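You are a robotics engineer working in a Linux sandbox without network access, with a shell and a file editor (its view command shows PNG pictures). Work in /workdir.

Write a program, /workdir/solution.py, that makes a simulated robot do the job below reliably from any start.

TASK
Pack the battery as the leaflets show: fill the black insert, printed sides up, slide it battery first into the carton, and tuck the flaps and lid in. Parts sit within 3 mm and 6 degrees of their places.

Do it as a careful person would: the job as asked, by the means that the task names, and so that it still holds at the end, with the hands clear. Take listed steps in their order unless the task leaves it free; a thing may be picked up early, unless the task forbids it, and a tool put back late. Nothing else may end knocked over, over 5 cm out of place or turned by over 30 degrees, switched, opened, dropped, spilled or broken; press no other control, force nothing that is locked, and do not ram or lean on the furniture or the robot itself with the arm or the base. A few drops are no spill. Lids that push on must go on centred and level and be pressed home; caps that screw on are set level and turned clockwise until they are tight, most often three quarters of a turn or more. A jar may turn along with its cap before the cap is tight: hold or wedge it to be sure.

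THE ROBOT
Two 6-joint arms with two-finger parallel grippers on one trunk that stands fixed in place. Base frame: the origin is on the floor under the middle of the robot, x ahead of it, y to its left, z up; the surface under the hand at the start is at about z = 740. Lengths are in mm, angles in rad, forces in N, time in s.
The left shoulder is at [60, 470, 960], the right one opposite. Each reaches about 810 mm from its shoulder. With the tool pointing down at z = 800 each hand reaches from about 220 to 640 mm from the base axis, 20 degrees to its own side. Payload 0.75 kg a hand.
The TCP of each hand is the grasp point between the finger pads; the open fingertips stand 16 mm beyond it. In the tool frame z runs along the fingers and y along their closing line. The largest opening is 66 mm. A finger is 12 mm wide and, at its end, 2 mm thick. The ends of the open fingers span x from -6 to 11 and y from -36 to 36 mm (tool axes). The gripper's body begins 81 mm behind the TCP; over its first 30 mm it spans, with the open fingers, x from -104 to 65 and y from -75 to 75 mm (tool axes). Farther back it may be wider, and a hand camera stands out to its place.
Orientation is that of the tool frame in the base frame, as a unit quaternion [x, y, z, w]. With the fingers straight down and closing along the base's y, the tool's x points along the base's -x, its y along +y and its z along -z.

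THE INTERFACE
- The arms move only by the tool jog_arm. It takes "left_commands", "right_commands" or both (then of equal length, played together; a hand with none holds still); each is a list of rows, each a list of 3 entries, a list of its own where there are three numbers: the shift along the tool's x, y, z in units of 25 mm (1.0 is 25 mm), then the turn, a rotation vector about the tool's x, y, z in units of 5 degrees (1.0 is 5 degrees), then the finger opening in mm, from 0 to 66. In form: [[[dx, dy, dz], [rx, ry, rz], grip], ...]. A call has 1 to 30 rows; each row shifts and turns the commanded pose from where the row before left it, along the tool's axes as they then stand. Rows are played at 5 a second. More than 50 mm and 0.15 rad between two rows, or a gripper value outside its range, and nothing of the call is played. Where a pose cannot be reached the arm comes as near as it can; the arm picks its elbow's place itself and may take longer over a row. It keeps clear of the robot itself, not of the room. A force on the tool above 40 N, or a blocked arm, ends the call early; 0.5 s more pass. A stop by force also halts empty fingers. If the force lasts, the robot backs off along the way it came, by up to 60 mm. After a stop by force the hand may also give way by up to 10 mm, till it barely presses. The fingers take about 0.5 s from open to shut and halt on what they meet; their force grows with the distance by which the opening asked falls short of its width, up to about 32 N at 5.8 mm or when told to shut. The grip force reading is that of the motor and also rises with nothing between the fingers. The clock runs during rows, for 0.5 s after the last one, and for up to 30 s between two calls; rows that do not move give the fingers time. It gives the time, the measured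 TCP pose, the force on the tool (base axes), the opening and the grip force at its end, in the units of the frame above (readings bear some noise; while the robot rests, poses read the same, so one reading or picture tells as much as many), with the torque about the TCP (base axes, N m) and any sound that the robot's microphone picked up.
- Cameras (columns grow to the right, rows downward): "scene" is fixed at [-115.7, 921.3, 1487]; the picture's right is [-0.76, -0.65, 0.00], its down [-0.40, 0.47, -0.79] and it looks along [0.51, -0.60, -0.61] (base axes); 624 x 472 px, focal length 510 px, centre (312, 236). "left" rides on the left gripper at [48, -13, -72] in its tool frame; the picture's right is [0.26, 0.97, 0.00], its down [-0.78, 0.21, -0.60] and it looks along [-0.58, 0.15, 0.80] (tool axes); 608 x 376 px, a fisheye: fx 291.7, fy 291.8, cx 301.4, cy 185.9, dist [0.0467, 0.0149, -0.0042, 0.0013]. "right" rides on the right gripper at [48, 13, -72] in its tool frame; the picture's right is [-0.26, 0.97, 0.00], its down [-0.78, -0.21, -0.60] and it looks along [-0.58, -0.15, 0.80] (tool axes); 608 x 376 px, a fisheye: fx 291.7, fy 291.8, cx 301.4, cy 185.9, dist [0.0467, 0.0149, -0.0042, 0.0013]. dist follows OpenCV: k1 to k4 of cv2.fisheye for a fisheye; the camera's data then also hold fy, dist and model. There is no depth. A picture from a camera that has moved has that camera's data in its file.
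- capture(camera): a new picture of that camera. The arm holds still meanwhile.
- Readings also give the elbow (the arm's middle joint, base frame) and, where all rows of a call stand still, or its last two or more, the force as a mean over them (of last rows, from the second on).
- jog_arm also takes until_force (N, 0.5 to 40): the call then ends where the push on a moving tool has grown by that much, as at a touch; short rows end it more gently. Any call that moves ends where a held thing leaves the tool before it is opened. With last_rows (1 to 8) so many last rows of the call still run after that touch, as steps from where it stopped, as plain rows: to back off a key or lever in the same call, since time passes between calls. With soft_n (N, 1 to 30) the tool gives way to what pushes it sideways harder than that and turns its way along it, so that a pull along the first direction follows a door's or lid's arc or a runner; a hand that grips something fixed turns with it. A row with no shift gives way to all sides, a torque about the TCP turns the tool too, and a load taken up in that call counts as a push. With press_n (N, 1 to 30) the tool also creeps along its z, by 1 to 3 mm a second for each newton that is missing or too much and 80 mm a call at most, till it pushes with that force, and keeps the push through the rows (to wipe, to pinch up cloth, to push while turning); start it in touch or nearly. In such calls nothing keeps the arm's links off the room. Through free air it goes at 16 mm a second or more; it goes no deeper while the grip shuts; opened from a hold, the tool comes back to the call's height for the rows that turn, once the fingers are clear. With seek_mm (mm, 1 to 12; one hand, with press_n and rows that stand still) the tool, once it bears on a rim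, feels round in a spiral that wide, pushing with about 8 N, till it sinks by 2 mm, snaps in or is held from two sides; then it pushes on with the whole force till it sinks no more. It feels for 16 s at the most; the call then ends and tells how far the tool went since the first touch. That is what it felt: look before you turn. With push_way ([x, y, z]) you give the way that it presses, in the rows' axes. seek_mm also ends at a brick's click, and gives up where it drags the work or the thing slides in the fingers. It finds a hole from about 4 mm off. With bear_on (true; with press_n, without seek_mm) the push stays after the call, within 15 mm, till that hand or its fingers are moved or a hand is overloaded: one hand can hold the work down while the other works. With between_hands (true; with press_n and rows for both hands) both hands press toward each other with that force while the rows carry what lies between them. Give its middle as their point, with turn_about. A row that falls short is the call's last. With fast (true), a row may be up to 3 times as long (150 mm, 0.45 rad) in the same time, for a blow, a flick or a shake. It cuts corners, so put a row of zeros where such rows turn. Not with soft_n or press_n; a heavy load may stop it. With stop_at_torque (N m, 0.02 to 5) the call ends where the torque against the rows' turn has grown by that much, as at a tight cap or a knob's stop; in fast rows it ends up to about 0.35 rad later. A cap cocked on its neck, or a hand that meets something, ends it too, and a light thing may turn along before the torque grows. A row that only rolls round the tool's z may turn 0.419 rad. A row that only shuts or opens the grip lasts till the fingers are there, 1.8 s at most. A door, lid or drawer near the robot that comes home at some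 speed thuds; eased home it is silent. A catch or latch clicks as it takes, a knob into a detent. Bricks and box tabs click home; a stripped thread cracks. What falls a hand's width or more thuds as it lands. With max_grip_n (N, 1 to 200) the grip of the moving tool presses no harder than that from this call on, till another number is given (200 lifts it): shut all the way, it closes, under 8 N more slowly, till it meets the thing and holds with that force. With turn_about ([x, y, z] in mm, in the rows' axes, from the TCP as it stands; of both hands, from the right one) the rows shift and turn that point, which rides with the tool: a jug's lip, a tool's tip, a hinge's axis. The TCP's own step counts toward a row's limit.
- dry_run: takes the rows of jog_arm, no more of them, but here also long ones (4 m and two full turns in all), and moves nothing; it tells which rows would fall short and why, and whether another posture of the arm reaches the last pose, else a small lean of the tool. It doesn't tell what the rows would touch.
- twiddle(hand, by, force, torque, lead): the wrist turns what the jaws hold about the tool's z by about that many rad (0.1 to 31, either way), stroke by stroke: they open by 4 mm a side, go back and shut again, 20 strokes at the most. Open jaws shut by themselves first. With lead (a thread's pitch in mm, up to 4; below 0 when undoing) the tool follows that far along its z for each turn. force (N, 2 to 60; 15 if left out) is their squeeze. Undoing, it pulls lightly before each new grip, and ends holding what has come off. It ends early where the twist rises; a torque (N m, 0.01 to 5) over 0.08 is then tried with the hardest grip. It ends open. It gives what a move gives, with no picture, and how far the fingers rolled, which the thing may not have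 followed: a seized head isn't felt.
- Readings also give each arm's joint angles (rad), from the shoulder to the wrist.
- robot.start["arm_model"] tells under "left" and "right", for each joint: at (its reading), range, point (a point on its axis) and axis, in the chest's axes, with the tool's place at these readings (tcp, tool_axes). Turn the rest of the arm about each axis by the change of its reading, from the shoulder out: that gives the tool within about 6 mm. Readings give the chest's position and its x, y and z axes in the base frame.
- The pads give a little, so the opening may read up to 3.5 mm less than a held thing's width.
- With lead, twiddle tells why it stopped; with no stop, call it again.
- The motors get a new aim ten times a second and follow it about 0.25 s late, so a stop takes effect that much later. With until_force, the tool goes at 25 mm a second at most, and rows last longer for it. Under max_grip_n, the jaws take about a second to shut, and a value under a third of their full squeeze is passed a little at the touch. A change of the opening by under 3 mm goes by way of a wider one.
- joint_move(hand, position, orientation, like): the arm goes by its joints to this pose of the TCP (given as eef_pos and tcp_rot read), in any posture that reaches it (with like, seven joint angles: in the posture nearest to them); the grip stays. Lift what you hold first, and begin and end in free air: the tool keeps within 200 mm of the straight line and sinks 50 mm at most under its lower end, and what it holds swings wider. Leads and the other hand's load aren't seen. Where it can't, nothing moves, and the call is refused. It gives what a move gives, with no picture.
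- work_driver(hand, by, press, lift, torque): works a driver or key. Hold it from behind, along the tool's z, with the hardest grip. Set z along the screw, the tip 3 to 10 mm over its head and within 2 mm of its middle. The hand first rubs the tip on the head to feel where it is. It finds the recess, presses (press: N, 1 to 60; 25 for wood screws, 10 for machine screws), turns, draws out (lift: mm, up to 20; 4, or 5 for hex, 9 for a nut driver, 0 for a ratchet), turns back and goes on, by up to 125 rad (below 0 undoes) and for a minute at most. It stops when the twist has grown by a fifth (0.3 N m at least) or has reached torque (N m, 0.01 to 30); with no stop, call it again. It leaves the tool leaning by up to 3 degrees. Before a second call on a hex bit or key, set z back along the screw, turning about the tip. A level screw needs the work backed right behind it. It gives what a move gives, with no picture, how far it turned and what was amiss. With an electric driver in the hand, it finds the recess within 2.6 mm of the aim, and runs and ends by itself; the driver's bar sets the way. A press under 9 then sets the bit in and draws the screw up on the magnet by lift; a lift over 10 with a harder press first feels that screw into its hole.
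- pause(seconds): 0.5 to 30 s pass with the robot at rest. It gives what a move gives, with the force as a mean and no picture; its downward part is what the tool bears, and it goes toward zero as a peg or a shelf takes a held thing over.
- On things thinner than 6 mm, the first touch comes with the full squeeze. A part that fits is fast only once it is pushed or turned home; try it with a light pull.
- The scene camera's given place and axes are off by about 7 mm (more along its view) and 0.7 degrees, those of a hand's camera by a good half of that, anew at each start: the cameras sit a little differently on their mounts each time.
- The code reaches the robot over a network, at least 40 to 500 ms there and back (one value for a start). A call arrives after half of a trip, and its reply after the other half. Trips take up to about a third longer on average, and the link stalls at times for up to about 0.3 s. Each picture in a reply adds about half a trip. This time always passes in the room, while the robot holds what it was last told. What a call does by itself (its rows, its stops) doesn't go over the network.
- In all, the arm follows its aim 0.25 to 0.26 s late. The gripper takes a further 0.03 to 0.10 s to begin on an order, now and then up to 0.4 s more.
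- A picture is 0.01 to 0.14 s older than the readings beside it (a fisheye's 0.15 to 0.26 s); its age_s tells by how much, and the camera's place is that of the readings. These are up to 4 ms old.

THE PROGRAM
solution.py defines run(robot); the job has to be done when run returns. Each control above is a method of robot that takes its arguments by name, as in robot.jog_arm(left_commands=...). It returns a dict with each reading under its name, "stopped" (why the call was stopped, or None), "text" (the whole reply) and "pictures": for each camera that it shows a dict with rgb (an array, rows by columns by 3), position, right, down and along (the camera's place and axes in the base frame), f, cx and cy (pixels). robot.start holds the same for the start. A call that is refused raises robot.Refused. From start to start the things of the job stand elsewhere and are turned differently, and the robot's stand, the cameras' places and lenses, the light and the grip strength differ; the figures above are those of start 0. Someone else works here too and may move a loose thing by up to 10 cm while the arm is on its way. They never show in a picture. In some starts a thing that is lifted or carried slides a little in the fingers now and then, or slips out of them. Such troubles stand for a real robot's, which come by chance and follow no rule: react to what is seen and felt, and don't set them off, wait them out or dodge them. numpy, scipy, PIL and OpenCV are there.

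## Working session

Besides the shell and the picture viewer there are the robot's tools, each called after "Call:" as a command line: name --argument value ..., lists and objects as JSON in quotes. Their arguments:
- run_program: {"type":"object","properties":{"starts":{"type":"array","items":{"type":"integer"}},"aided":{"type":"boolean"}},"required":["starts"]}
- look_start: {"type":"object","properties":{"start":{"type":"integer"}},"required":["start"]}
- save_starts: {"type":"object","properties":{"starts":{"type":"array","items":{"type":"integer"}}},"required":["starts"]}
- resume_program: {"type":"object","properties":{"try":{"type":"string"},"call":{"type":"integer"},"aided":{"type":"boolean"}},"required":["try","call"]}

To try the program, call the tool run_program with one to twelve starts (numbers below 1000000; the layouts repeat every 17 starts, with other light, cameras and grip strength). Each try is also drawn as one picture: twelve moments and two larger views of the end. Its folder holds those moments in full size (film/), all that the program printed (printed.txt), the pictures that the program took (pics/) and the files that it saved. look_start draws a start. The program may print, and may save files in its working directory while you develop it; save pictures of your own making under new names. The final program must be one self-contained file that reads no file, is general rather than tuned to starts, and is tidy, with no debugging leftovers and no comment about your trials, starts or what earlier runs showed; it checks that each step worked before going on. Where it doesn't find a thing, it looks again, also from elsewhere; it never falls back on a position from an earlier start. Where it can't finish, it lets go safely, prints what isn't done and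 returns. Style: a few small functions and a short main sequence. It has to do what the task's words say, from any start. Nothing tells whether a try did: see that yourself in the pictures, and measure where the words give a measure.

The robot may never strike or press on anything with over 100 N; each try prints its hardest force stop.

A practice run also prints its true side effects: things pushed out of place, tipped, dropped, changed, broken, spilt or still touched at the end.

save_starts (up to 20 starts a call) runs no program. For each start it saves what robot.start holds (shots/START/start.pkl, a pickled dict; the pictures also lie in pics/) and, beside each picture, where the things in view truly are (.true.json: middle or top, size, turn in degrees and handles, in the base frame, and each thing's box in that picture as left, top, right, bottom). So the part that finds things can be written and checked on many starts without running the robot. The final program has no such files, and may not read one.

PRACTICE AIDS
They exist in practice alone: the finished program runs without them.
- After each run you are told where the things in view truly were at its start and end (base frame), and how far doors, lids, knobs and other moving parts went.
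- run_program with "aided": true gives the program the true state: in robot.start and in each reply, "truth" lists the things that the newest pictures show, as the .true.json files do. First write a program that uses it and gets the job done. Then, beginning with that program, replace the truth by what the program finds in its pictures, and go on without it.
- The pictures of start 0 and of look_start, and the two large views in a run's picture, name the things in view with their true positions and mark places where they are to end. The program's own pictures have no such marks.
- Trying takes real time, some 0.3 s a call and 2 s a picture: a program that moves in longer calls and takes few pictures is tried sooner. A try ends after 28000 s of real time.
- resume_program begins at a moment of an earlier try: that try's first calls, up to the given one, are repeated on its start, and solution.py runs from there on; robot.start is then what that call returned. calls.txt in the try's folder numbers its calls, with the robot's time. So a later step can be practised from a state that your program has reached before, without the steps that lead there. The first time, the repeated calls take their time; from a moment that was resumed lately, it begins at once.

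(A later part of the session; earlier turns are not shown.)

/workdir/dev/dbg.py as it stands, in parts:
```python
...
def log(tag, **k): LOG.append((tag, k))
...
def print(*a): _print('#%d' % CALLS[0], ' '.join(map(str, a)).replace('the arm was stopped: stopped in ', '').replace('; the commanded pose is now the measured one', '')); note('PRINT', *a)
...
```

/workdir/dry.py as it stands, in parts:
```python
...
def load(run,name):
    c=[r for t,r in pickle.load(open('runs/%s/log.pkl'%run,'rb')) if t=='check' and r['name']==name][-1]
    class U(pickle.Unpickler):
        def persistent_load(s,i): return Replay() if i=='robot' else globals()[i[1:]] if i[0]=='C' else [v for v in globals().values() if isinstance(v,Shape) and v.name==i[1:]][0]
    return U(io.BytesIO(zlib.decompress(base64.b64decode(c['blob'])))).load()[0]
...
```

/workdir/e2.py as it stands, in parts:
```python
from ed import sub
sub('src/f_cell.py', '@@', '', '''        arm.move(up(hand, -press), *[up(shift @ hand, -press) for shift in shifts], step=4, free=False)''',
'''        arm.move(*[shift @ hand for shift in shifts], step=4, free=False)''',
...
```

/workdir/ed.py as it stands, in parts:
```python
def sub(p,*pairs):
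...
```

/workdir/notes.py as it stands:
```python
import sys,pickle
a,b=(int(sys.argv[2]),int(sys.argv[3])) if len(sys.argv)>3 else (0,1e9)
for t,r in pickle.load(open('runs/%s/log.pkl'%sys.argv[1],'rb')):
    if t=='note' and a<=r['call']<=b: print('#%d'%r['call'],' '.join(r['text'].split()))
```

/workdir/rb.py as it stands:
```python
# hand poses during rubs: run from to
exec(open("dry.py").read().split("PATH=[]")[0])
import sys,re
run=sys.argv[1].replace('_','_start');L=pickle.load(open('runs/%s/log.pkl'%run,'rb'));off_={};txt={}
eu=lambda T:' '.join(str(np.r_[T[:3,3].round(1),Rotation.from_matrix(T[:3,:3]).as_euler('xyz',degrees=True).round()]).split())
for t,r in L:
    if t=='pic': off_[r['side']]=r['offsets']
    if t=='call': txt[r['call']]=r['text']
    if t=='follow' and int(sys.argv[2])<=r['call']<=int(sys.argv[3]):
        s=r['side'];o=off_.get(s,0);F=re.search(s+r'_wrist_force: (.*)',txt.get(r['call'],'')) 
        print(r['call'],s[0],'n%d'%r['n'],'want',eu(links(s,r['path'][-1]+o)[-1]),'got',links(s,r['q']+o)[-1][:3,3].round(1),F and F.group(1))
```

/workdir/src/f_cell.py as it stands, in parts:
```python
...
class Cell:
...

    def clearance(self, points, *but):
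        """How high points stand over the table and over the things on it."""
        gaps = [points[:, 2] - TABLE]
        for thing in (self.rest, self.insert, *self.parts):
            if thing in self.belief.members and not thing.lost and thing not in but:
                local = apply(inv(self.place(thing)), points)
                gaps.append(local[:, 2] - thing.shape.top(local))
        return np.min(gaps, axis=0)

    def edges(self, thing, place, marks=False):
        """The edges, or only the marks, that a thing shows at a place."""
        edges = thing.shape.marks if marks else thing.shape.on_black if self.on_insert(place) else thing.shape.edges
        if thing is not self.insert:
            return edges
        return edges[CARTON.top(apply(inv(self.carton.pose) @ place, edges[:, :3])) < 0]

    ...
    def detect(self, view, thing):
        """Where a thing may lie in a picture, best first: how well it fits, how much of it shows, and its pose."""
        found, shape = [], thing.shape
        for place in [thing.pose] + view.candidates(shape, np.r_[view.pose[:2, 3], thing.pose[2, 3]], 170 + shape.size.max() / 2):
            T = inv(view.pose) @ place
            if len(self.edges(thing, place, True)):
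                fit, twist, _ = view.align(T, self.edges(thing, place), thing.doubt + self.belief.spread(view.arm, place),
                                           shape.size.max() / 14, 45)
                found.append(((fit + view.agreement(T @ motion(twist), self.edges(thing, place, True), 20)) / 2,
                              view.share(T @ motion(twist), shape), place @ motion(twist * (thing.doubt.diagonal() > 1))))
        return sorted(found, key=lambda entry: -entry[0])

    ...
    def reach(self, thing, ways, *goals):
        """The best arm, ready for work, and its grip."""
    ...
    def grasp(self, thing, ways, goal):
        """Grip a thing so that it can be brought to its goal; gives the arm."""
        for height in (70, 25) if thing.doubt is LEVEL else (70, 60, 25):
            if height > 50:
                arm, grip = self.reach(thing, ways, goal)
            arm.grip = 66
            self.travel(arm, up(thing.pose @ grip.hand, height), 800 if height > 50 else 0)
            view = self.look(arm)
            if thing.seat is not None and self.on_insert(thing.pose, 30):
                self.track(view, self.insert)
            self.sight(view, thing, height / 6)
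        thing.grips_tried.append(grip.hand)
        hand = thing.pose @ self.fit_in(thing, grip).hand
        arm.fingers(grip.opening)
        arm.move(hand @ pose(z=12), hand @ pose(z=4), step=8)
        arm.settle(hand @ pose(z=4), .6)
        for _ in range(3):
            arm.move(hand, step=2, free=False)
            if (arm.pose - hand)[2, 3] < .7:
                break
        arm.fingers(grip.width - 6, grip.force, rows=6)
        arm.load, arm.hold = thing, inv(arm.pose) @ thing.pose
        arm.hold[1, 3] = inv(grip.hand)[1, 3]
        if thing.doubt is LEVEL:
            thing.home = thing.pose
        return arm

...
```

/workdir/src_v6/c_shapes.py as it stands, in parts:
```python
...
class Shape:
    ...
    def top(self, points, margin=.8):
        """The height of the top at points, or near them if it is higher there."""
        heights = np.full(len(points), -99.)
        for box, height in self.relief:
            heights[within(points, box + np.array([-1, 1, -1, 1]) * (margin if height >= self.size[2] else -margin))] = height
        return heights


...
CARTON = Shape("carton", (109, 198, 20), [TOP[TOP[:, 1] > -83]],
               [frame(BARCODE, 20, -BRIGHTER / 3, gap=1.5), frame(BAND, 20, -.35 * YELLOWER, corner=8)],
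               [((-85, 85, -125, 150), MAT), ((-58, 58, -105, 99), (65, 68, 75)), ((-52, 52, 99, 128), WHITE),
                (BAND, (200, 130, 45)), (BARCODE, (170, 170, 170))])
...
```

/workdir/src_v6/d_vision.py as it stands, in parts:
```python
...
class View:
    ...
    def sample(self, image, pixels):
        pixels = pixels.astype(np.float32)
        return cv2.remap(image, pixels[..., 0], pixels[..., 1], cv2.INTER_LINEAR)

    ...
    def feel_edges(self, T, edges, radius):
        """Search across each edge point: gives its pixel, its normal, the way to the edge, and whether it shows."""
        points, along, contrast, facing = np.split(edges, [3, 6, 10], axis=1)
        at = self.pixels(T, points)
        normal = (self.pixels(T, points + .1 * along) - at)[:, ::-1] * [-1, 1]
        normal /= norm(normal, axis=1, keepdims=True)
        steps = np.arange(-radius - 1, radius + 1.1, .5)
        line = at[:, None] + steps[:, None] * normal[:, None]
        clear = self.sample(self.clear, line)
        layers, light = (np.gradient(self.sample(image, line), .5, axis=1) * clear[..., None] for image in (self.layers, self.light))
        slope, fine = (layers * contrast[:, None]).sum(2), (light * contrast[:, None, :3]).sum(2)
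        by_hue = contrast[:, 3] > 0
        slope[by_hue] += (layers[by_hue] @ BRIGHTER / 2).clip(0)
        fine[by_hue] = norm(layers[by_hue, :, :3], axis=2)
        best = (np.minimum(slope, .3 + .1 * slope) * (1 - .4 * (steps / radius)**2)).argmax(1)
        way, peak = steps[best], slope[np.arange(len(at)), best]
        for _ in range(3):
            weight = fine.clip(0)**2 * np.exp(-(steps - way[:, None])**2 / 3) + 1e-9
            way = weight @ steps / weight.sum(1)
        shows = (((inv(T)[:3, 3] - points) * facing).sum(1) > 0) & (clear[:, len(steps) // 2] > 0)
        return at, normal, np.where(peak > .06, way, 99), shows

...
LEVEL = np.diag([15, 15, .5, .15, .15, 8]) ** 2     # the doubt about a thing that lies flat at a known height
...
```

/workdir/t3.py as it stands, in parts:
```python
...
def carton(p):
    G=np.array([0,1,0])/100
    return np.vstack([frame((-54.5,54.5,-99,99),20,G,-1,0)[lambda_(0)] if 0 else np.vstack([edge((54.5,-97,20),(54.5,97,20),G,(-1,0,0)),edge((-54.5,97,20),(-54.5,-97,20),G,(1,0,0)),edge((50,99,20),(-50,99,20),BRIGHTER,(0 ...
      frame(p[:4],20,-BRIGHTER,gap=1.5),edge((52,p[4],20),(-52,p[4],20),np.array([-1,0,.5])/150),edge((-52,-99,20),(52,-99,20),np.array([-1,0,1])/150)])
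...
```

View /workdir/v/a.png

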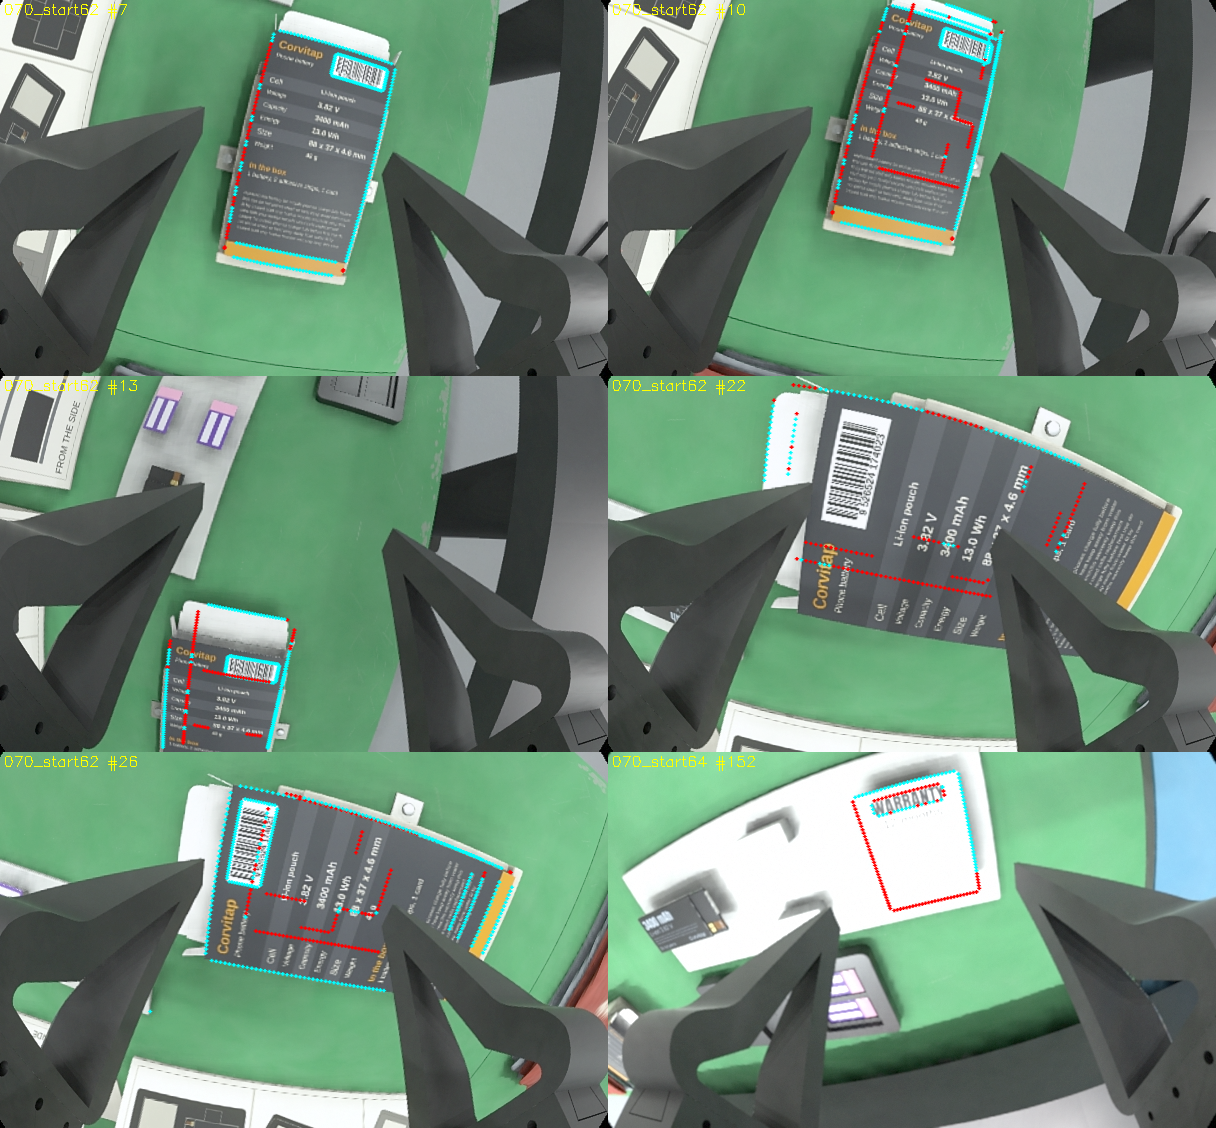

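```bash
cd /workdir && cat sf.py; cat t48.py | head -40; python3 - <<'EOF'
import glob,pickle,numpy as np
out=[]
for r in sorted(glob.glob('runs/04[679]*/log.pkl')+glob.glob('runs/0[367][0-2]*/log.pkl')):
    L=pickle.load(open(r,'rb'));s={}
    for t,d in L:
        if t=='pic' and d['what'] in('boo','str','surve','bat'):
            im=d['picture']['rgb'];s.setdefault(d['side'],[]).append((im.min(2)>248).mean())
    f=[float(d['text'].split()[4]) for t,d in L if t=='note' and d['text'].startswith('track') and ' booklet ' in d['text']]
    if s: out.append((max(max(v) for v in s.values()),r[5:-8],{k[0]:round(max(v),2) for k,v in s.items()},min(f,default=1)))
for o in sorted(out,reverse=True)[:16]: print(o[1:])
print(len(out))
EOF
```

```text
# sf.py run:call ... : pictures with the last fit of each shape
from off import *
import sys
SH={s.name:s for s in (INSERT,REST,STRIP,BOOKLET,BATTERY,CARTON)};ims=[];s=1
for a in sys.argv[1:]:
    if ':' not in a: s=float(a);continue
    run,n=a.split(':');run=run.replace('_','_start');n=int(n);L=pickle.load(open('runs/%s/log.pkl'%run,'rb'))
    r=[r for t,r in L if t=='pic' and r['call']<=n][-1];n=r['call']
    arm=Arm(Rb,r['side']);arm.camera=r['camera'];v=View(arm,r['picture'])
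    for h in finger_hulls(r['width']): v.hide(inv(arm.camera),h)
    im=cv2.resize((255*(r['picture']['rgb']/255.)**.7).astype(np.uint8),None,fx=s,fy=s,interpolation=cv2.INTER_CUBIC)
    for f in {f['shape']:f for t,f in L if t=='fit' and f['call']==n}.values(): draw(v,f['T'],SH[f['shape']].edges,im,s)
    cv2.putText(im,'%s #%d'%(run,n),(3,14),0,.5,(255,255,0));ims.append(im)
save(tile(ims,max(1,int(2/s+.3))))
# pocket check of both strips in every logged picture that shows the insert with strips in it
exec(open("dry.py").read().split("PATH=[]")[0])
import sys
rows=[]
for d in sorted(sum([glob.glob('runs/%s*'%a) for a in sys.argv[1:]],[])):
    L=pickle.load(open(d+'/log.pkl','rb'));pic=None;done=set()
    for t,r in L:
        if t=='pic': pic=r
        if t=='fit' and r['shape']=='insert' and r['ok'] and pic['truth'] and pic['call'] not in done and pic['width']>60:
            done.add(pic['call']);ins=[x for x in pic['truth'] if x['name']=='pocket insert']
            if not ins: continue
            i=ins[0];P=inv(pose(*i['centre'][:2],i['centre'][2]-7,yaw=i['yaw']))
            if any(x['name']=='warranty booklet' and norm(apply(P,x['centre'])[:2]-[50,0])<60 for x in pic['truth']): continue
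            S=[(apply(P,x['centre']),x['tilt']) for x in pic['truth'] if x['name']=='adhesive strip pack']
            arm=Arm(Rb,pic['side']);arm.camera=pic['camera'];v=View(arm,pic['picture'])
            for h in finger_hulls(pic['width']): v.hide(inv(arm.camera),h)
            for _,_,seat in CONTENTS[:2]:
                s=[(p,tl) for p,tl in S if norm(p[:2]-seat[:2,3])<10 and p[2]<11]
                if not s: continue
                T=r['T']@seat;f,tw,_=v.align(T,STRIP.on_black,IN_POCKET,5,36)
                rise=(apply(motion(tw),STRIP.corners)-STRIP.corners)[:,2].max()
                rows.append((d[5:],pic['call'],norm(T[:3,3]),v.share(T,STRIP),f,tw,rise,s[0][0][2]<6.5 and s[0][1]<2))
pickle.dump(rows,open('/tmp/rows.pkl','wb'))
for near in (1,0):
    G=[x for x in rows if x[-1] and (x[2]<150)==near and x[3]>.5]
    print('close' if near else 'far',len(G))
    for n,f in (('fit',lambda x:-x[4]),('xy',lambda x:abs(x[5][:2]).max()),('yaw',lambda x:abs(x[5][5])),('rise',lambda x:x[6]),('tilt',lambda x:norm(x[5][3:5]))): print('  ',n,np.percentile([f(x) for x in G],[50,90,97,100]))
for x in rows:
    if not x[-1]: print(x[0],x[1],'d%.0f share %.2f fit %.2f'%x[2:5],x[5].round(1),'rise %.1f'%x[6])
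('070_start64', {'l': np.float64(0.01), 'r': np.float64(0.19)}, 0.43)
('062_start42', {'l': np.float64(0.06), 'r': np.float64(0.12)}, 0.96)
('049_start34', {'l': np.float64(0.11)}, 0.6)
('062_start43', {'l': np.float64(0.11), 'r': np.float64(0.0)}, 0.98)
('062_start48', {'l': np.float64(0.08)}, 0.98)
('062_start44', {'l': np.float64(0.08)}, 0.3)
('032_start14', {'l': np.float64(0.07)}, 0.98)
('049_start35', {'l': np.float64(0.07), 'r': np.float64(0.0)}, 1.0)
('030_start2', {'l': np.float64(0.07)}, 0.97)
('046_start18', {'l': np.float64(0.07), 'r': np.float64(0.03)}, 0.97)
('049_start38', {'l': np.float64(0.07)}, 0.77)
('046_start26', {'l': np.float64(0.05), 'r': np.float64(0.07)}, 0.97)
('070_start62', {'l': np.float64(0.06)}, 1.0)
('031_start14', {'l': np.float64(0.05)}, 0.98)
('047_start30', {'l': np.float64(0.02), 'r': np.float64(0.05)}, 0.97)
('047_start20', {'l': np.float64(0.05), 'r': np.float64(0.03)}, 0.96)
66
```

```bash
cd /workdir && cat off.py | head -40; python3 - <<'EOF'
import pickle,cv2,numpy as np
L=pickle.load(open('runs/070_start64/log.pkl','rb'))
P={d['call']:d for t,d in L if t=='pic'}
a=[P[c]['picture']['rgb'] for c in (147,149,161,166)]
z=cv2.resize(P[166]['picture']['rgb'][0:188,170:474],None,fx=4,fy=4,interpolation=cv2.INTER_CUBIC)
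cv2.imwrite('v/a.png',np.vstack([np.hstack(a[:2]),np.hstack(a[2:]),z])[...,::-1])
EOF
```

```text
# offline helpers
from tools import pickle,save,tile,zoom,plot
import glob
for f in('a_core','b_arm','c_shapes','d_vision'): exec(open('src/%s.py'%f).read())
np.set_printoptions(precision=2,suppress=True,linewidth=200)
class Rb: start=pickle.load(open('/workdir/shots/0/start.pkl','rb'))
def pics(run): return [r for t,r in pickle.load(open('runs/%s/log.pkl'%run,'rb')) if t=='pic']
def mount(arm,view):
    T=inv(arm.camera);tw,known,met,shown=view.align(T,finger_edges(arm.width),arm.camera_doubt,min(24,2+8*arm.camera_doubt[0,0]**.5))
    if met>.5*shown: arm.camera=inv(T@motion(tw));arm.camera_doubt=inv(inv(arm.camera_doubt)+known)
    return tw,met,shown
def mkview(arm,r,cal=False):
    if hasattr(arm,'last'): arm.travel+=norm(between(links(arm.side,arm.last)[-1],links(arm.side,r['q'])[-1])*[1,1,1,3,3,3])
    arm.last=arm.q=r['q'];arm.width=r['width'];v=View(arm,r['picture'])
    if cal: v.cal=mount(arm,v)
    for h in finger_hulls(arm.width): v.hide(inv(arm.camera),h)
    return v
NAMES={'insert':'pocket insert','parts rest':'parts rest','strip pack':'adhesive strip pack','booklet':'warranty booklet','battery':'replacement battery','carton':'open battery carton'}
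def truths(P):
    T={}
    for r in P:
        for t in r['truth'] or []:
            if 'yaw' in t and not any(norm(u[:2,3]-t['centre'][:2])<3 for u in T.get(t['name'],[])): T.setdefault(t['name'],[]).append(pose(*t['centre'][:2],740 if t['name']=='parts rest' else t['foot_top_z'][0],yaw=t['yaw']))
    return T
def draw(view,T,edges,im=None,s=2):
    if im is None: im=cv2.resize(view.lens['rgb'],None,fx=s,fy=s,interpolation=cv2.INTER_CUBIC)
    at,n,way,shows=view.feel_edges(T,edges,2)
    for a,w in zip(at[shows],way[shows]): cv2.circle(im,tuple(((a+.5)*s*8-4).astype(int)),10,(0,255,255) if abs(w)<1 else (255,0,0),-1,cv2.LINE_AA,3)
    return im
for f in sorted(glob.glob('src/[e-z]_*.py')): exec(open(f).read())
class Replay(Rb):
    def capture(s,camera): return {'pictures':{camera:s.r['picture']}}
def relook(cell,r):
    arm=getattr(cell,r['side']);cell.robot.r=r
    if hasattr(arm,'last'): arm.travel+=norm(between(links(arm.side,arm.last)[-1],links(arm.side,r['q'])[-1])*[1,1,1,3,3,3])
    arm.last=arm.q=r['q'];arm.width=r['width'];return cell.look(arm)
Replay.joint_move=lambda s,**k: Rb.start
```

View /workdir/v/a.png

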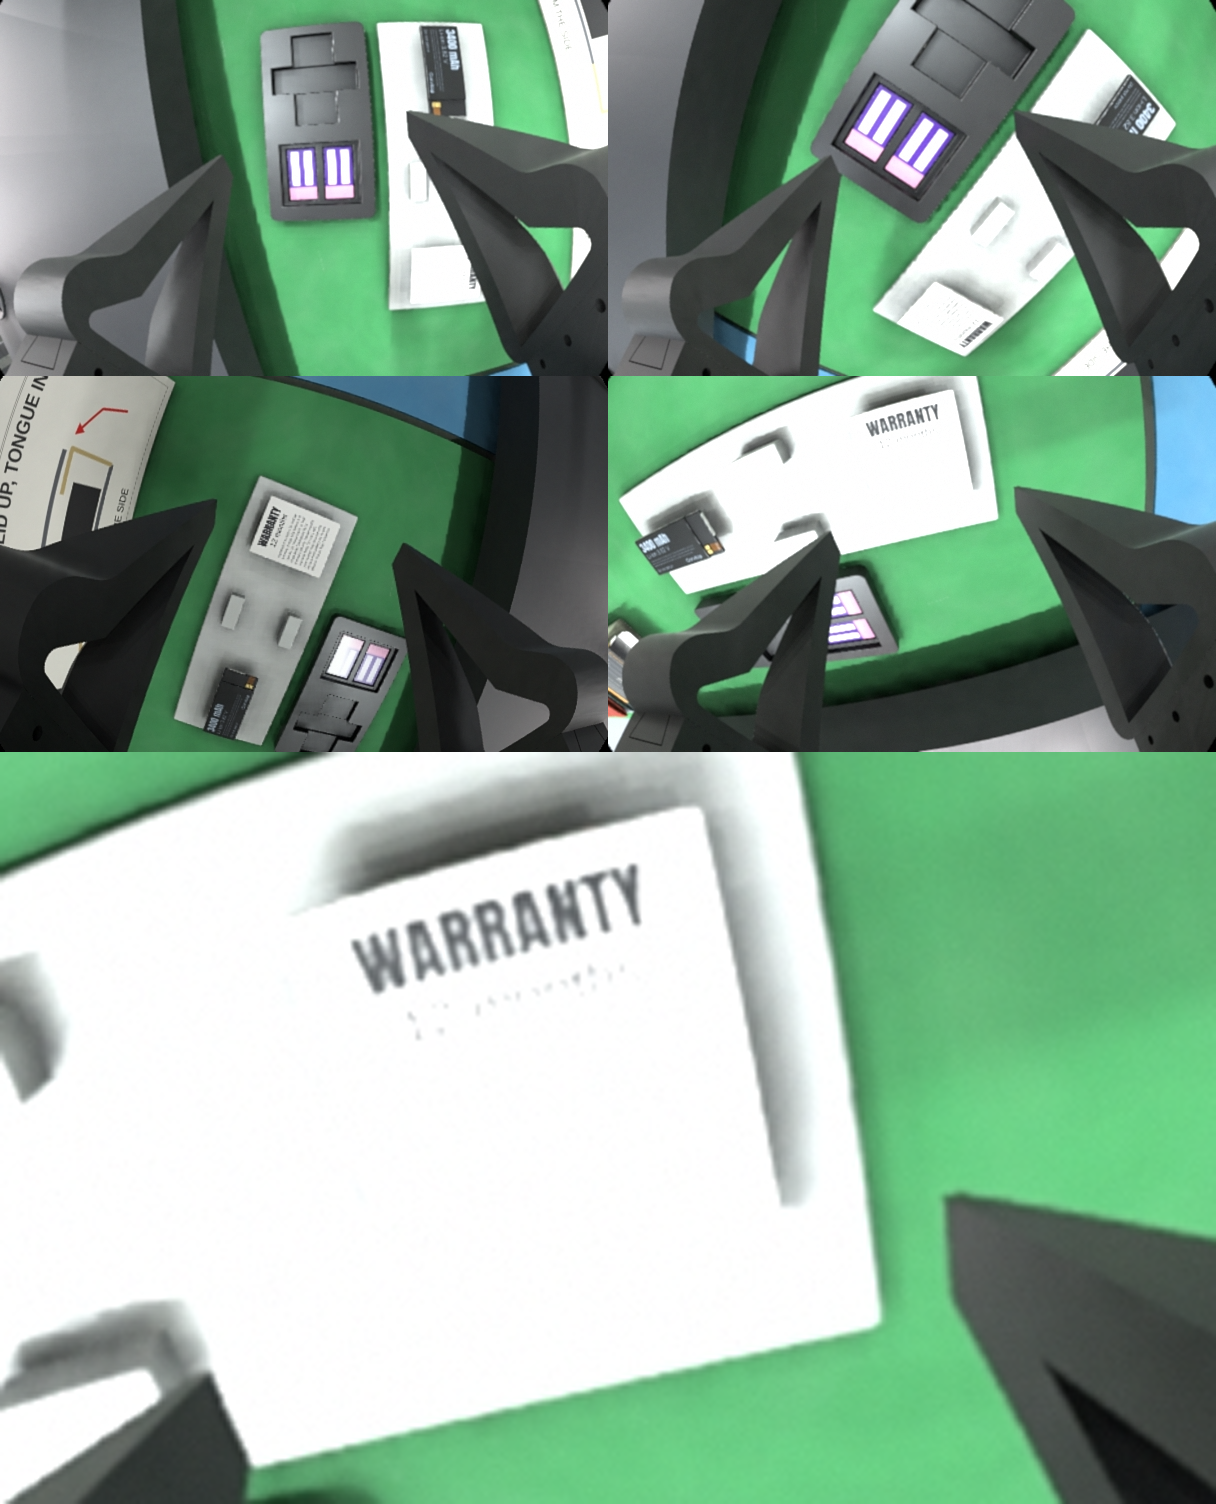

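```bash
cd /workdir && cat > e4.py <<'EOF'
from ed import sub
sub('src/d_vision.py', '''        shows = (((inv(T)[:3, 3] - points) * facing).sum(1) > 0) & (clear[:, len(steps) // 2] > 0)
''', '''        glare = self.sample(self.rgb, line).min((1, 2)) > 245
        shows = (((inv(T)[:3, 3] - points) * facing).sum(1) > 0) & (clear[:, len(steps) // 2] > 0) & ~glare
''')
sub('src/f_cell.py', '''    def clearance(self''', '''    def under_carton(self, place):
        middle = (inv(self.carton.pose) @ place)[None, :3, 3]
        return CARTON.top(middle)[0] > 0 and middle[0, 2] < -10

    def clearance(self''', '''            if len(self.edges(thing, place, True)):
''', '''            if len(self.edges(thing, place, True)) and not self.under_carton(place):
''', '''        for height in (70, 25) if thing.doubt is LEVEL else (70, 60, 25):
            if height > 50:
                arm, grip = self.reach(thing, ways, goal)
''', '''        earlier = thing.grips_tried
        for height in (70, 25) if thing.doubt is LEVEL else (70, 60, 25):
            if height > 50:
                thing.grips_tried = earlier
                arm, grip = self.reach(thing, ways, goal)
                thing.grips_tried = [*earlier, grip.hand]
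''', '''        thing.grips_tried.append(grip.hand)
''', '')
EOF
python3 e4.py; python3 notes.py 070_start66 200 510 | grep -E "GRASP|PRINT|ADOPT" | cut -c1-150;  python3 notes.py 070_start61 180 300 | grep -E "GRASP|PRINT|misfit" | cut -c1-150; python3 trh.py 070_start61 150 300 | grep -v "780.0"
```

```text
#203 PRINT Trying again: DROP booklet at [515. -10. 783.]
#209 ADOPT booklet True [527.91 -8.88 759.68 0.12 -0.13 -84.13] -> [527.9 -8.86 759.83 -0. -0. -84.13] level
#224 GRASP right booklet level [527.99 -8.76 759.86 0.02 -0. -84.17] grip [ -0. -12. 1.61 0. 33. -90. ] got [ -0.01 -10.98 2.27]
#232 PRINT Trying again: the arm was stopped: stopped in row 14 (right hand): the held thing left the tool; the commanded pose is now the measured one
#238 ADOPT booklet True [421.15 20.31 752.54 -0.09 -1.58 -86.14] -> [421.15 20.31 752.61 -0.18 -1.75 -86.14] astray
#253 GRASP left insert level [385.45 73.39 739.75 0.05 -0.12 -84.33] grip [ 12.3 -10. 12.9 0. 20. -90. ] got [12.4 -9.23 13.49]
#268 PRINT Trying again: the booklet is not where it was
#269 ADOPT booklet True [411.78 120.87 753.53 -0.25 0.46 -86.21] -> [411.78 120.87 753.54 -0.23 0.44 -86.22] astray
#283 GRASP left insert level [374.99 174.65 739.76 0.03 -0.08 -83.98] grip [ 12.3 -10. 10.84 0. 20. -90. ] got [12.29 -9.97 11.94]
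#299 PRINT Trying again: the booklet is not where it was
#300 ADOPT booklet True [422.71 19.58 753.32 0.07 -0.41 -86.82] -> [422.72 19.58 753.32 0.05 -0.4 -86.83] astray
#310 GRASP left insert level [386.09 73.79 739.85 -0.05 0.08 -84.28] grip [ 12.3 -10. 10.03 0. -10. 90. ] got [ 12.28 -10.44 10.55]
#327 PRINT Trying again: the booklet is not where it was
#332 ADOPT booklet True [371.27 115.92 754.1 -0.22 0.31 -86.68] -> [371.27 115.91 754.13 -0.2 0.31 -86.69] astray
#345 GRASP left insert level [334.47 169.75 739.9 -0.1 0.03 -84.14] grip [ 12.3 -10. 10.03 0. -10. 90. ] got [ 12.25 -10.53 10.42]
#361 PRINT Trying again: the booklet is not where it was
#364 ADOPT booklet True [383.14 15.09 752.81 -0.28 -0.85 -86.87] -> [383.14 15.07 752.75 -0.34 -0.89 -86.89] astray
#377 GRASP left insert level [346.53 69.22 740.11 -0.09 -0. -84.19] grip [ 12.3 -10. 10.38 0. 0. -90. ] got [12.32 -8.88 8.42]
#385 PRINT Trying again: the arm was stopped: stopped in row 18 (left hand): the held thing left the tool; the commanded pose is now the measured one
#386 ADOPT insert True [329.23 68.69 739.12 0.32 -0.17 -83.15] -> [329.43 68.25 739.86 0.01 -0.01 -83.22] level
#391 ADOPT booklet True [380.15 14.5 753.7 -1.02 -0.71 -82.51] -> [380.14 14.51 753.95 0. 0. -82.47] level
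#405 GRASP right booklet level [380.17 14.52 754.02 0.01 0. -82.47] grip [ -0. -24. 1.61 0. 33. -90. ] got [ 0.16 -23.96 4.09]
#419 ADOPT strip pack True [353.22 19.44 744.13 -1. 1.12 -83.27] -> [353.25 19.44 744.12 -0. 0. -83.21] level
#420 ADOPT strip pack True [316.2 15.79 743.31 0.36 0.13 -83.18] -> [316.34 15.8 744.13 0. 0. -83.13] level
#436 GRASP left insert level [328.9 67.69 739.87 -0.01 -0.07 -83.32] grip [12.3 10. 9.2 0. 0. 90. ] got [12.32 10.5 10.26]
#461 GRASP right booklet level [544.94 -8.49 759.77 -0.03 0.04 -83.84] grip [ 0. 0. 1.61 0. 33. -90. ] got [-0. -2.01 0.53]
#498 GRASP left battery level [525.29 179.01 760.35 0. -0.02 -84.27] grip [ 0. 0. 0.33 0. 10. 0. ] got [ 0.59 -0. -0.19]
#508 PRINT Trying again: DROP battery at [417. 147. 778.]
#509 ADOPT battery True [417.06 148.02 743.18 -0.41 2.67 -84.39] -> [417.26 147.78 740.39 0. -0.01 -84.43] level
#195 misfit booklet False [-2.43 0.23 3.22 0.15 7.07 -0.1 ] 0.98 162/164
#198 PRINT Trying again: the booklet does not lie in its pocket
#199 misfit booklet False [-2.66 0.36 2.59 -0.12 6.59 -0.22] 1.00 164/164
#211 PRINT Trying again: the booklet had to be nudged
#212 misfit booklet False [-2.64 0.51 2.99 -0.19 5.97 -0.02] 1.00 151/151
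#223 PRINT Trying again: the booklet had to be nudged
#224 misfit booklet False [-2.64 0.58 2.98 0.25 5.96 0.06] 1.00 143/143
#235 PRINT Trying again: the booklet had to be nudged
#236 misfit booklet False [-2.42 0.49 2.7 0.28 6.34 0. ] 1.00 146/146
#247 PRINT Trying again: the booklet had to be nudged
#248 misfit booklet False [-2.3 0.45 2.56 0.12 6.41 0.01] 1.00 150/150
#259 PRINT Trying again: the booklet had to be nudged
#260 misfit booklet False [-2.17 0.54 2.35 0.32 6.45 -0.03] 1.00 144/144
#271 PRINT Trying again: the booklet had to be nudged
#272 misfit booklet False [-1.71 0.36 2.48 0.16 6.54 -0.21] 1.00 154/154
#283 PRINT Trying again: the booklet had to be nudged
#284 misfit booklet True [ 0.28 0.33 -0.95 0.11 1.06 0.03] 1.00 146/146
#295 GRASP left battery level [ 550.86 275.46 760.49 0. -0. -106.5 ] grip [ 0. 0. 0.33 0. 10. 0. ] got [0.31 0. 0.73]
162 insert [336.0, 189.0, 747.0] -80.0 tilt 0 [740.0, 754.0]
162 battery [542.0, 271.0, 762.0] -105.0 tilt 0 [760.0, 765.0]
162 booklet [493.0, 87.0, 761.0] -105.0 tilt 0 [760.0, 763.0]
162 strip [327.0, 137.0, 745.0] -80.0 tilt 0 [744.0, 746.0]
162 strip [362.0, 142.0, 745.0] -81.0 tilt 0 [744.0, 746.0]
176 booklet [492.0, 87.0, 769.0] -105.0 tilt 1 [767.0, 771.0]
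178 booklet [361.0, 143.0, 787.0] -80.0 tilt 0 [785.0, 789.0]
180 booklet [342.0, 141.0, 767.0] -80.0 tilt 1 [765.0, 769.0]
195 booklet [344.0, 142.0, 752.0] -80.0 tilt 7 [747.0, 757.0]
208 insert [336.0, 188.0, 747.0] -80.0 tilt 0 [740.0, 754.0]
208 booklet [345.0, 141.0, 752.0] -80.0 tilt 7 [747.0, 757.0]
208 strip [327.0, 136.0, 745.0] -80.0 tilt 0 [744.0, 746.0]
208 strip [362.0, 141.0, 745.0] -81.0 tilt 0 [744.0, 746.0]
220 insert [336.0, 187.0, 747.0] -80.0 tilt 0 [740.0, 754.0]
220 booklet [345.0, 140.0, 752.0] -80.0 tilt 7 [747.0, 757.0]
232 insert [337.0, 186.0, 747.0] -80.0 tilt 0 [740.0, 754.0]
232 booklet [345.0, 139.0, 752.0] -81.0 tilt 7 [747.0, 757.0]
232 strip [327.0, 134.0, 745.0] -80.0 tilt 0 [744.0, 746.0]
232 strip [362.0, 139.0, 745.0] -81.0 tilt 0 [744.0, 746.0]
244 insert [337.0, 185.0, 747.0] -80.0 tilt 0 [740.0, 754.0]
244 booklet [345.0, 138.0, 752.0] -81.0 tilt 7 [747.0, 757.0]
244 strip [327.0, 133.0, 745.0] -80.0 tilt 0 [744.0, 746.0]
244 strip [362.0, 138.0, 745.0] -81.0 tilt 0 [744.0, 746.0]
256 insert [337.0, 184.0, 747.0] -80.0 tilt 0 [740.0, 754.0]
256 booklet [345.0, 137.0, 752.0] -81.0 tilt 7 [747.0, 757.0]
256 strip [327.0, 132.0, 745.0] -80.0 tilt 0 [744.0, 746.0]
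256 strip [363.0, 137.0, 745.0] -81.0 tilt 0 [744.0, 746.0]
268 insert [337.0, 183.0, 747.0] -81.0 tilt 0 [740.0, 754.0]
268 booklet [345.0, 135.0, 752.0] -81.0 tilt 6 [747.0, 756.0]
268 strip [327.0, 131.0, 745.0] -80.0 tilt 0 [744.0, 746.0]
268 strip [363.0, 136.0, 745.0] -81.0 tilt 0 [744.0, 746.0]
280 insert [337.0, 182.0, 747.0] -81.0 tilt 0 [740.0, 754.0]
280 booklet [346.0, 133.0, 749.0] -81.0 tilt 0 [747.0, 750.0]
280 strip [327.0, 130.0, 745.0] -80.0 tilt 0 [744.0, 746.0]
280 strip [363.0, 135.0, 745.0] -81.0 tilt 0 [744.0, 746.0]
297 battery [542.0, 270.0, 771.0] -105.0 tilt 0 [769.0, 774.0]
```

```bash
cd /workdir && python3 notes.py 070_start61 160 212 | cut -c1-170;  python3 rb.py 070_61 178 222 | cut -c1-200
```

```text
#161 fingers (66,) w 66.1 [ 0.59 -0.14 0.37] F 0.0
#162 track l insert True 0.76 177/202 [-0.17 0.11 0.38 0.13 0.35 0.09]
#162 misfit strip pack True [ 0.26 0.13 0.31 -0.79 -0.44 0.03] 1.00 146/146
#162 track l insert True 0.76 177/202 [ 0.01 -0.07 0.23 0.11 0.29 0.08]
#162 misfit strip pack True [-0.41 -0.46 -0.02 0.32 -0.35 0.91] 1.00 146/146
#164 track l booklet True 1.00 164/164 [-3.55 7.14 -2.73 -0.23 0.22 1.33]
#166 track l booklet True 0.97 160/164 [ 1.35 -0.23 1.01 0.09 0.04 -0.09]
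#167 fingers (66,) w 66.1 [0. 0. 0.] F 0.1
#172 settle 4 [ 0.06 0.06 -0.25] [ 0.01 -0.04 0.11]
#174 fingers (50, 10) w 55.4 [-0.01 -0.48 0.28] F 8.7
#174 GRASP left booklet level [ 502.89 85.2 759.61 0.01 0.01 -106.68] grip [ 0. 0. -0.17 0. 10. -90. ] got [ 0. -0.55 -1.26]
#176 hold booklet w 55.4 0.95 125/138 [-0.07 -0.67 0.23 -0.31 0.56 0.06] hand [ 0.09 0.13 -1.49 0.65 10.12 -89.81]
#178 hold booklet w 55.4 0.97 135/139 [ 0.02 -0.03 -0.14 0.33 0.26 0.06] hand [ 0.08 0.15 -1.35 0.91 9.79 -89.83]
#178 track l insert True 1.00 59/59 [-0.87 0.44 0.39 0.03 0.01 0.36]
#180 hold booklet w 55.4 0.97 135/139 [ 0.01 -0.01 -0.03 0.01 0. 0. ] hand [ 0.06 0.16 -1.32 0.91 9.78 -89.83]
#180 track l insert False 0.51 23/23 [ 1.02 0.36 0.51 0.05 -0.04 -0.29]
#191 settle 10 [0.22 1.12 0.67] [-0.23 -0.05 -0.05]
#192 fingers (60.4,) w 60.4 [ 0.51 -0.7 0.09] F 0.1
#194 fingers (66,) w 66.0 [-0.2 0.38 -0.03] F 0.0
#195 track l insert True 0.97 127/130 [1.02 0.38 0.79 0.15 0.21 0.01]
#195 misfit booklet False [-2.43 0.23 3.22 0.15 7.07 -0.1 ] 0.98 162/164
#198 fingers (66,) w 66.0 [-0.11 0.21 0.85] F 0.1
#198 PRINT Trying again: the booklet does not lie in its pocket
#199 track l insert True 0.99 180/181 [ 0.09 -1.07 -0.56 0.01 0.03 0.13]
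#199 track l booklet True 1.00 164/164 [-0.01 0. 0.08 0.09 0.18 0.01]
#199 track l booklet True 1.00 164/164 [-0. 0. 0.01 0.01 0.01 0. ]
#199 ADOPT booklet True [354.25 140.06 748.8 0.2 7.12 -82.01] -> [354.25 140.06 748.88 0.29 7.29 -82. ] astray
#199 track l insert True 0.99 180/181 [ 0.02 -0.07 -0.12 0.03 0.01 0.05]
#199 misfit booklet False [-2.66 0.36 2.59 -0.12 6.59 -0.22] 1.00 164/164
#202 track l booklet True 1.00 93/93 [ 0.2 -1.78 1.08 -0.33 -0.4 -0.23]
#203 fingers (0,) w 0.0 [-0.42 -0.6 0.09] F 19.4
#207 fingers (66,) w 65.8 [ 0.31 -0.68 -0.03] F 0.2
#211 fingers (66,) w 65.8 [1.38 0.42 0.99] F 0.1
#211 PRINT Trying again: the booklet had to be nudged
#212 track l insert True 0.85 174/191 [ 0.84 1.29 -1.31 -0.1 -0.08 -0.13]
#212 track l parts rest False 0.72 83/90 [ 3.37 2.57 -1.28 -0.28 -0.07 0.73]
#212 track l booklet True 1.00 151/151 [-0.01 -0. 0.04 -0.07 0.13 -0. ]
#212 track l booklet True 1.00 151/151 [ 0. 0. -0. -0.01 -0. -0. ]
#212 ADOPT booklet True [354.6 139.82 749.17 -0.29 6.51 -81.72] -> [354.59 139.83 749.22 -0.36 6.64 -81.73] astray
#212 track l insert True 0.87 175/190 [ 0. 0.03 -0.2 -0.04 -0.06 -0.04]
#212 misfit booklet False [-2.64 0.51 2.99 -0.19 5.97 -0.02] 1.00 151/151
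179 l n2 want [ 354.8 138.5 763.7 1. 10. -172. ] got [352.6 138.6 763.9] [-2.5, 2.3, -0.8]
181 l n3 want [ 354.4 137.6 755.5 1. 10. -172. ] got [354.4 138.1 755.8] [-0.9, 0.3, -0.4]
193 l n5 want [ 355.1 138. 781.3 1. 10. -172. ] got [355.4 138.2 781.4] [-0.6, 1.1, -0.6]
196 l n2 want [ 351.8 138.3 801.1 0. 10. -172. ] got [353.5 138.3 802. ] [0.5, 0.4, -1.2]
201 l n40 want [353.4 176.5 787.3 -0. 10. 8. ] got [353.2 177.3 786.4] [-0.9, 1.0, -1.1]
204 l n5 want [352.7 176.1 761.1 -1. 10. 8. ] got [352.4 176.7 759.3] [-1.3, 0.6, 0.0]
205 l n7 want [352.7 165.4 753.1 -1. 10. 8. ] got [355.1 168.4 753.6] [-0.5, 2.7, 1.1]
206 l n7 want [355.1 168.4 788.5 -0. 10. 8. ] got [356.3 168.4 787.6] [1.7, -0.8, 0.0]
209 l n2 want [361.5 168.9 806.5 -1. 10. 8. ] got [362.2 169.4 805.2] [-1.3, 0.2, -1.8]
213 l n7 want [357.1 176.5 786.5 -0. 10. 8. ] got [358.3 177.2 785.4] [0.8, -1.2, -1.9]
216 l n5 want [356.2 176.4 761. -0. 10. 8. ] got [356.6 175.9 760.9] [2.7, -2.0, -1.0]
217 l n7 want [355.8 165.7 753. -0. 10. 8. ] got [358.3 169.8 753.8] [-2.4, 4.6, 2.9]
218 l n7 want [358.3 169.8 788.8 0. 10. 9. ] got [357.8 170.2 787.7] [0.5, -1.1, -1.5]
221 l n2 want [361.1 170.7 807.2 0. 10. 9. ] got [357.8 170.1 807. ] [-2.0, 2.0, -0.2]
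```

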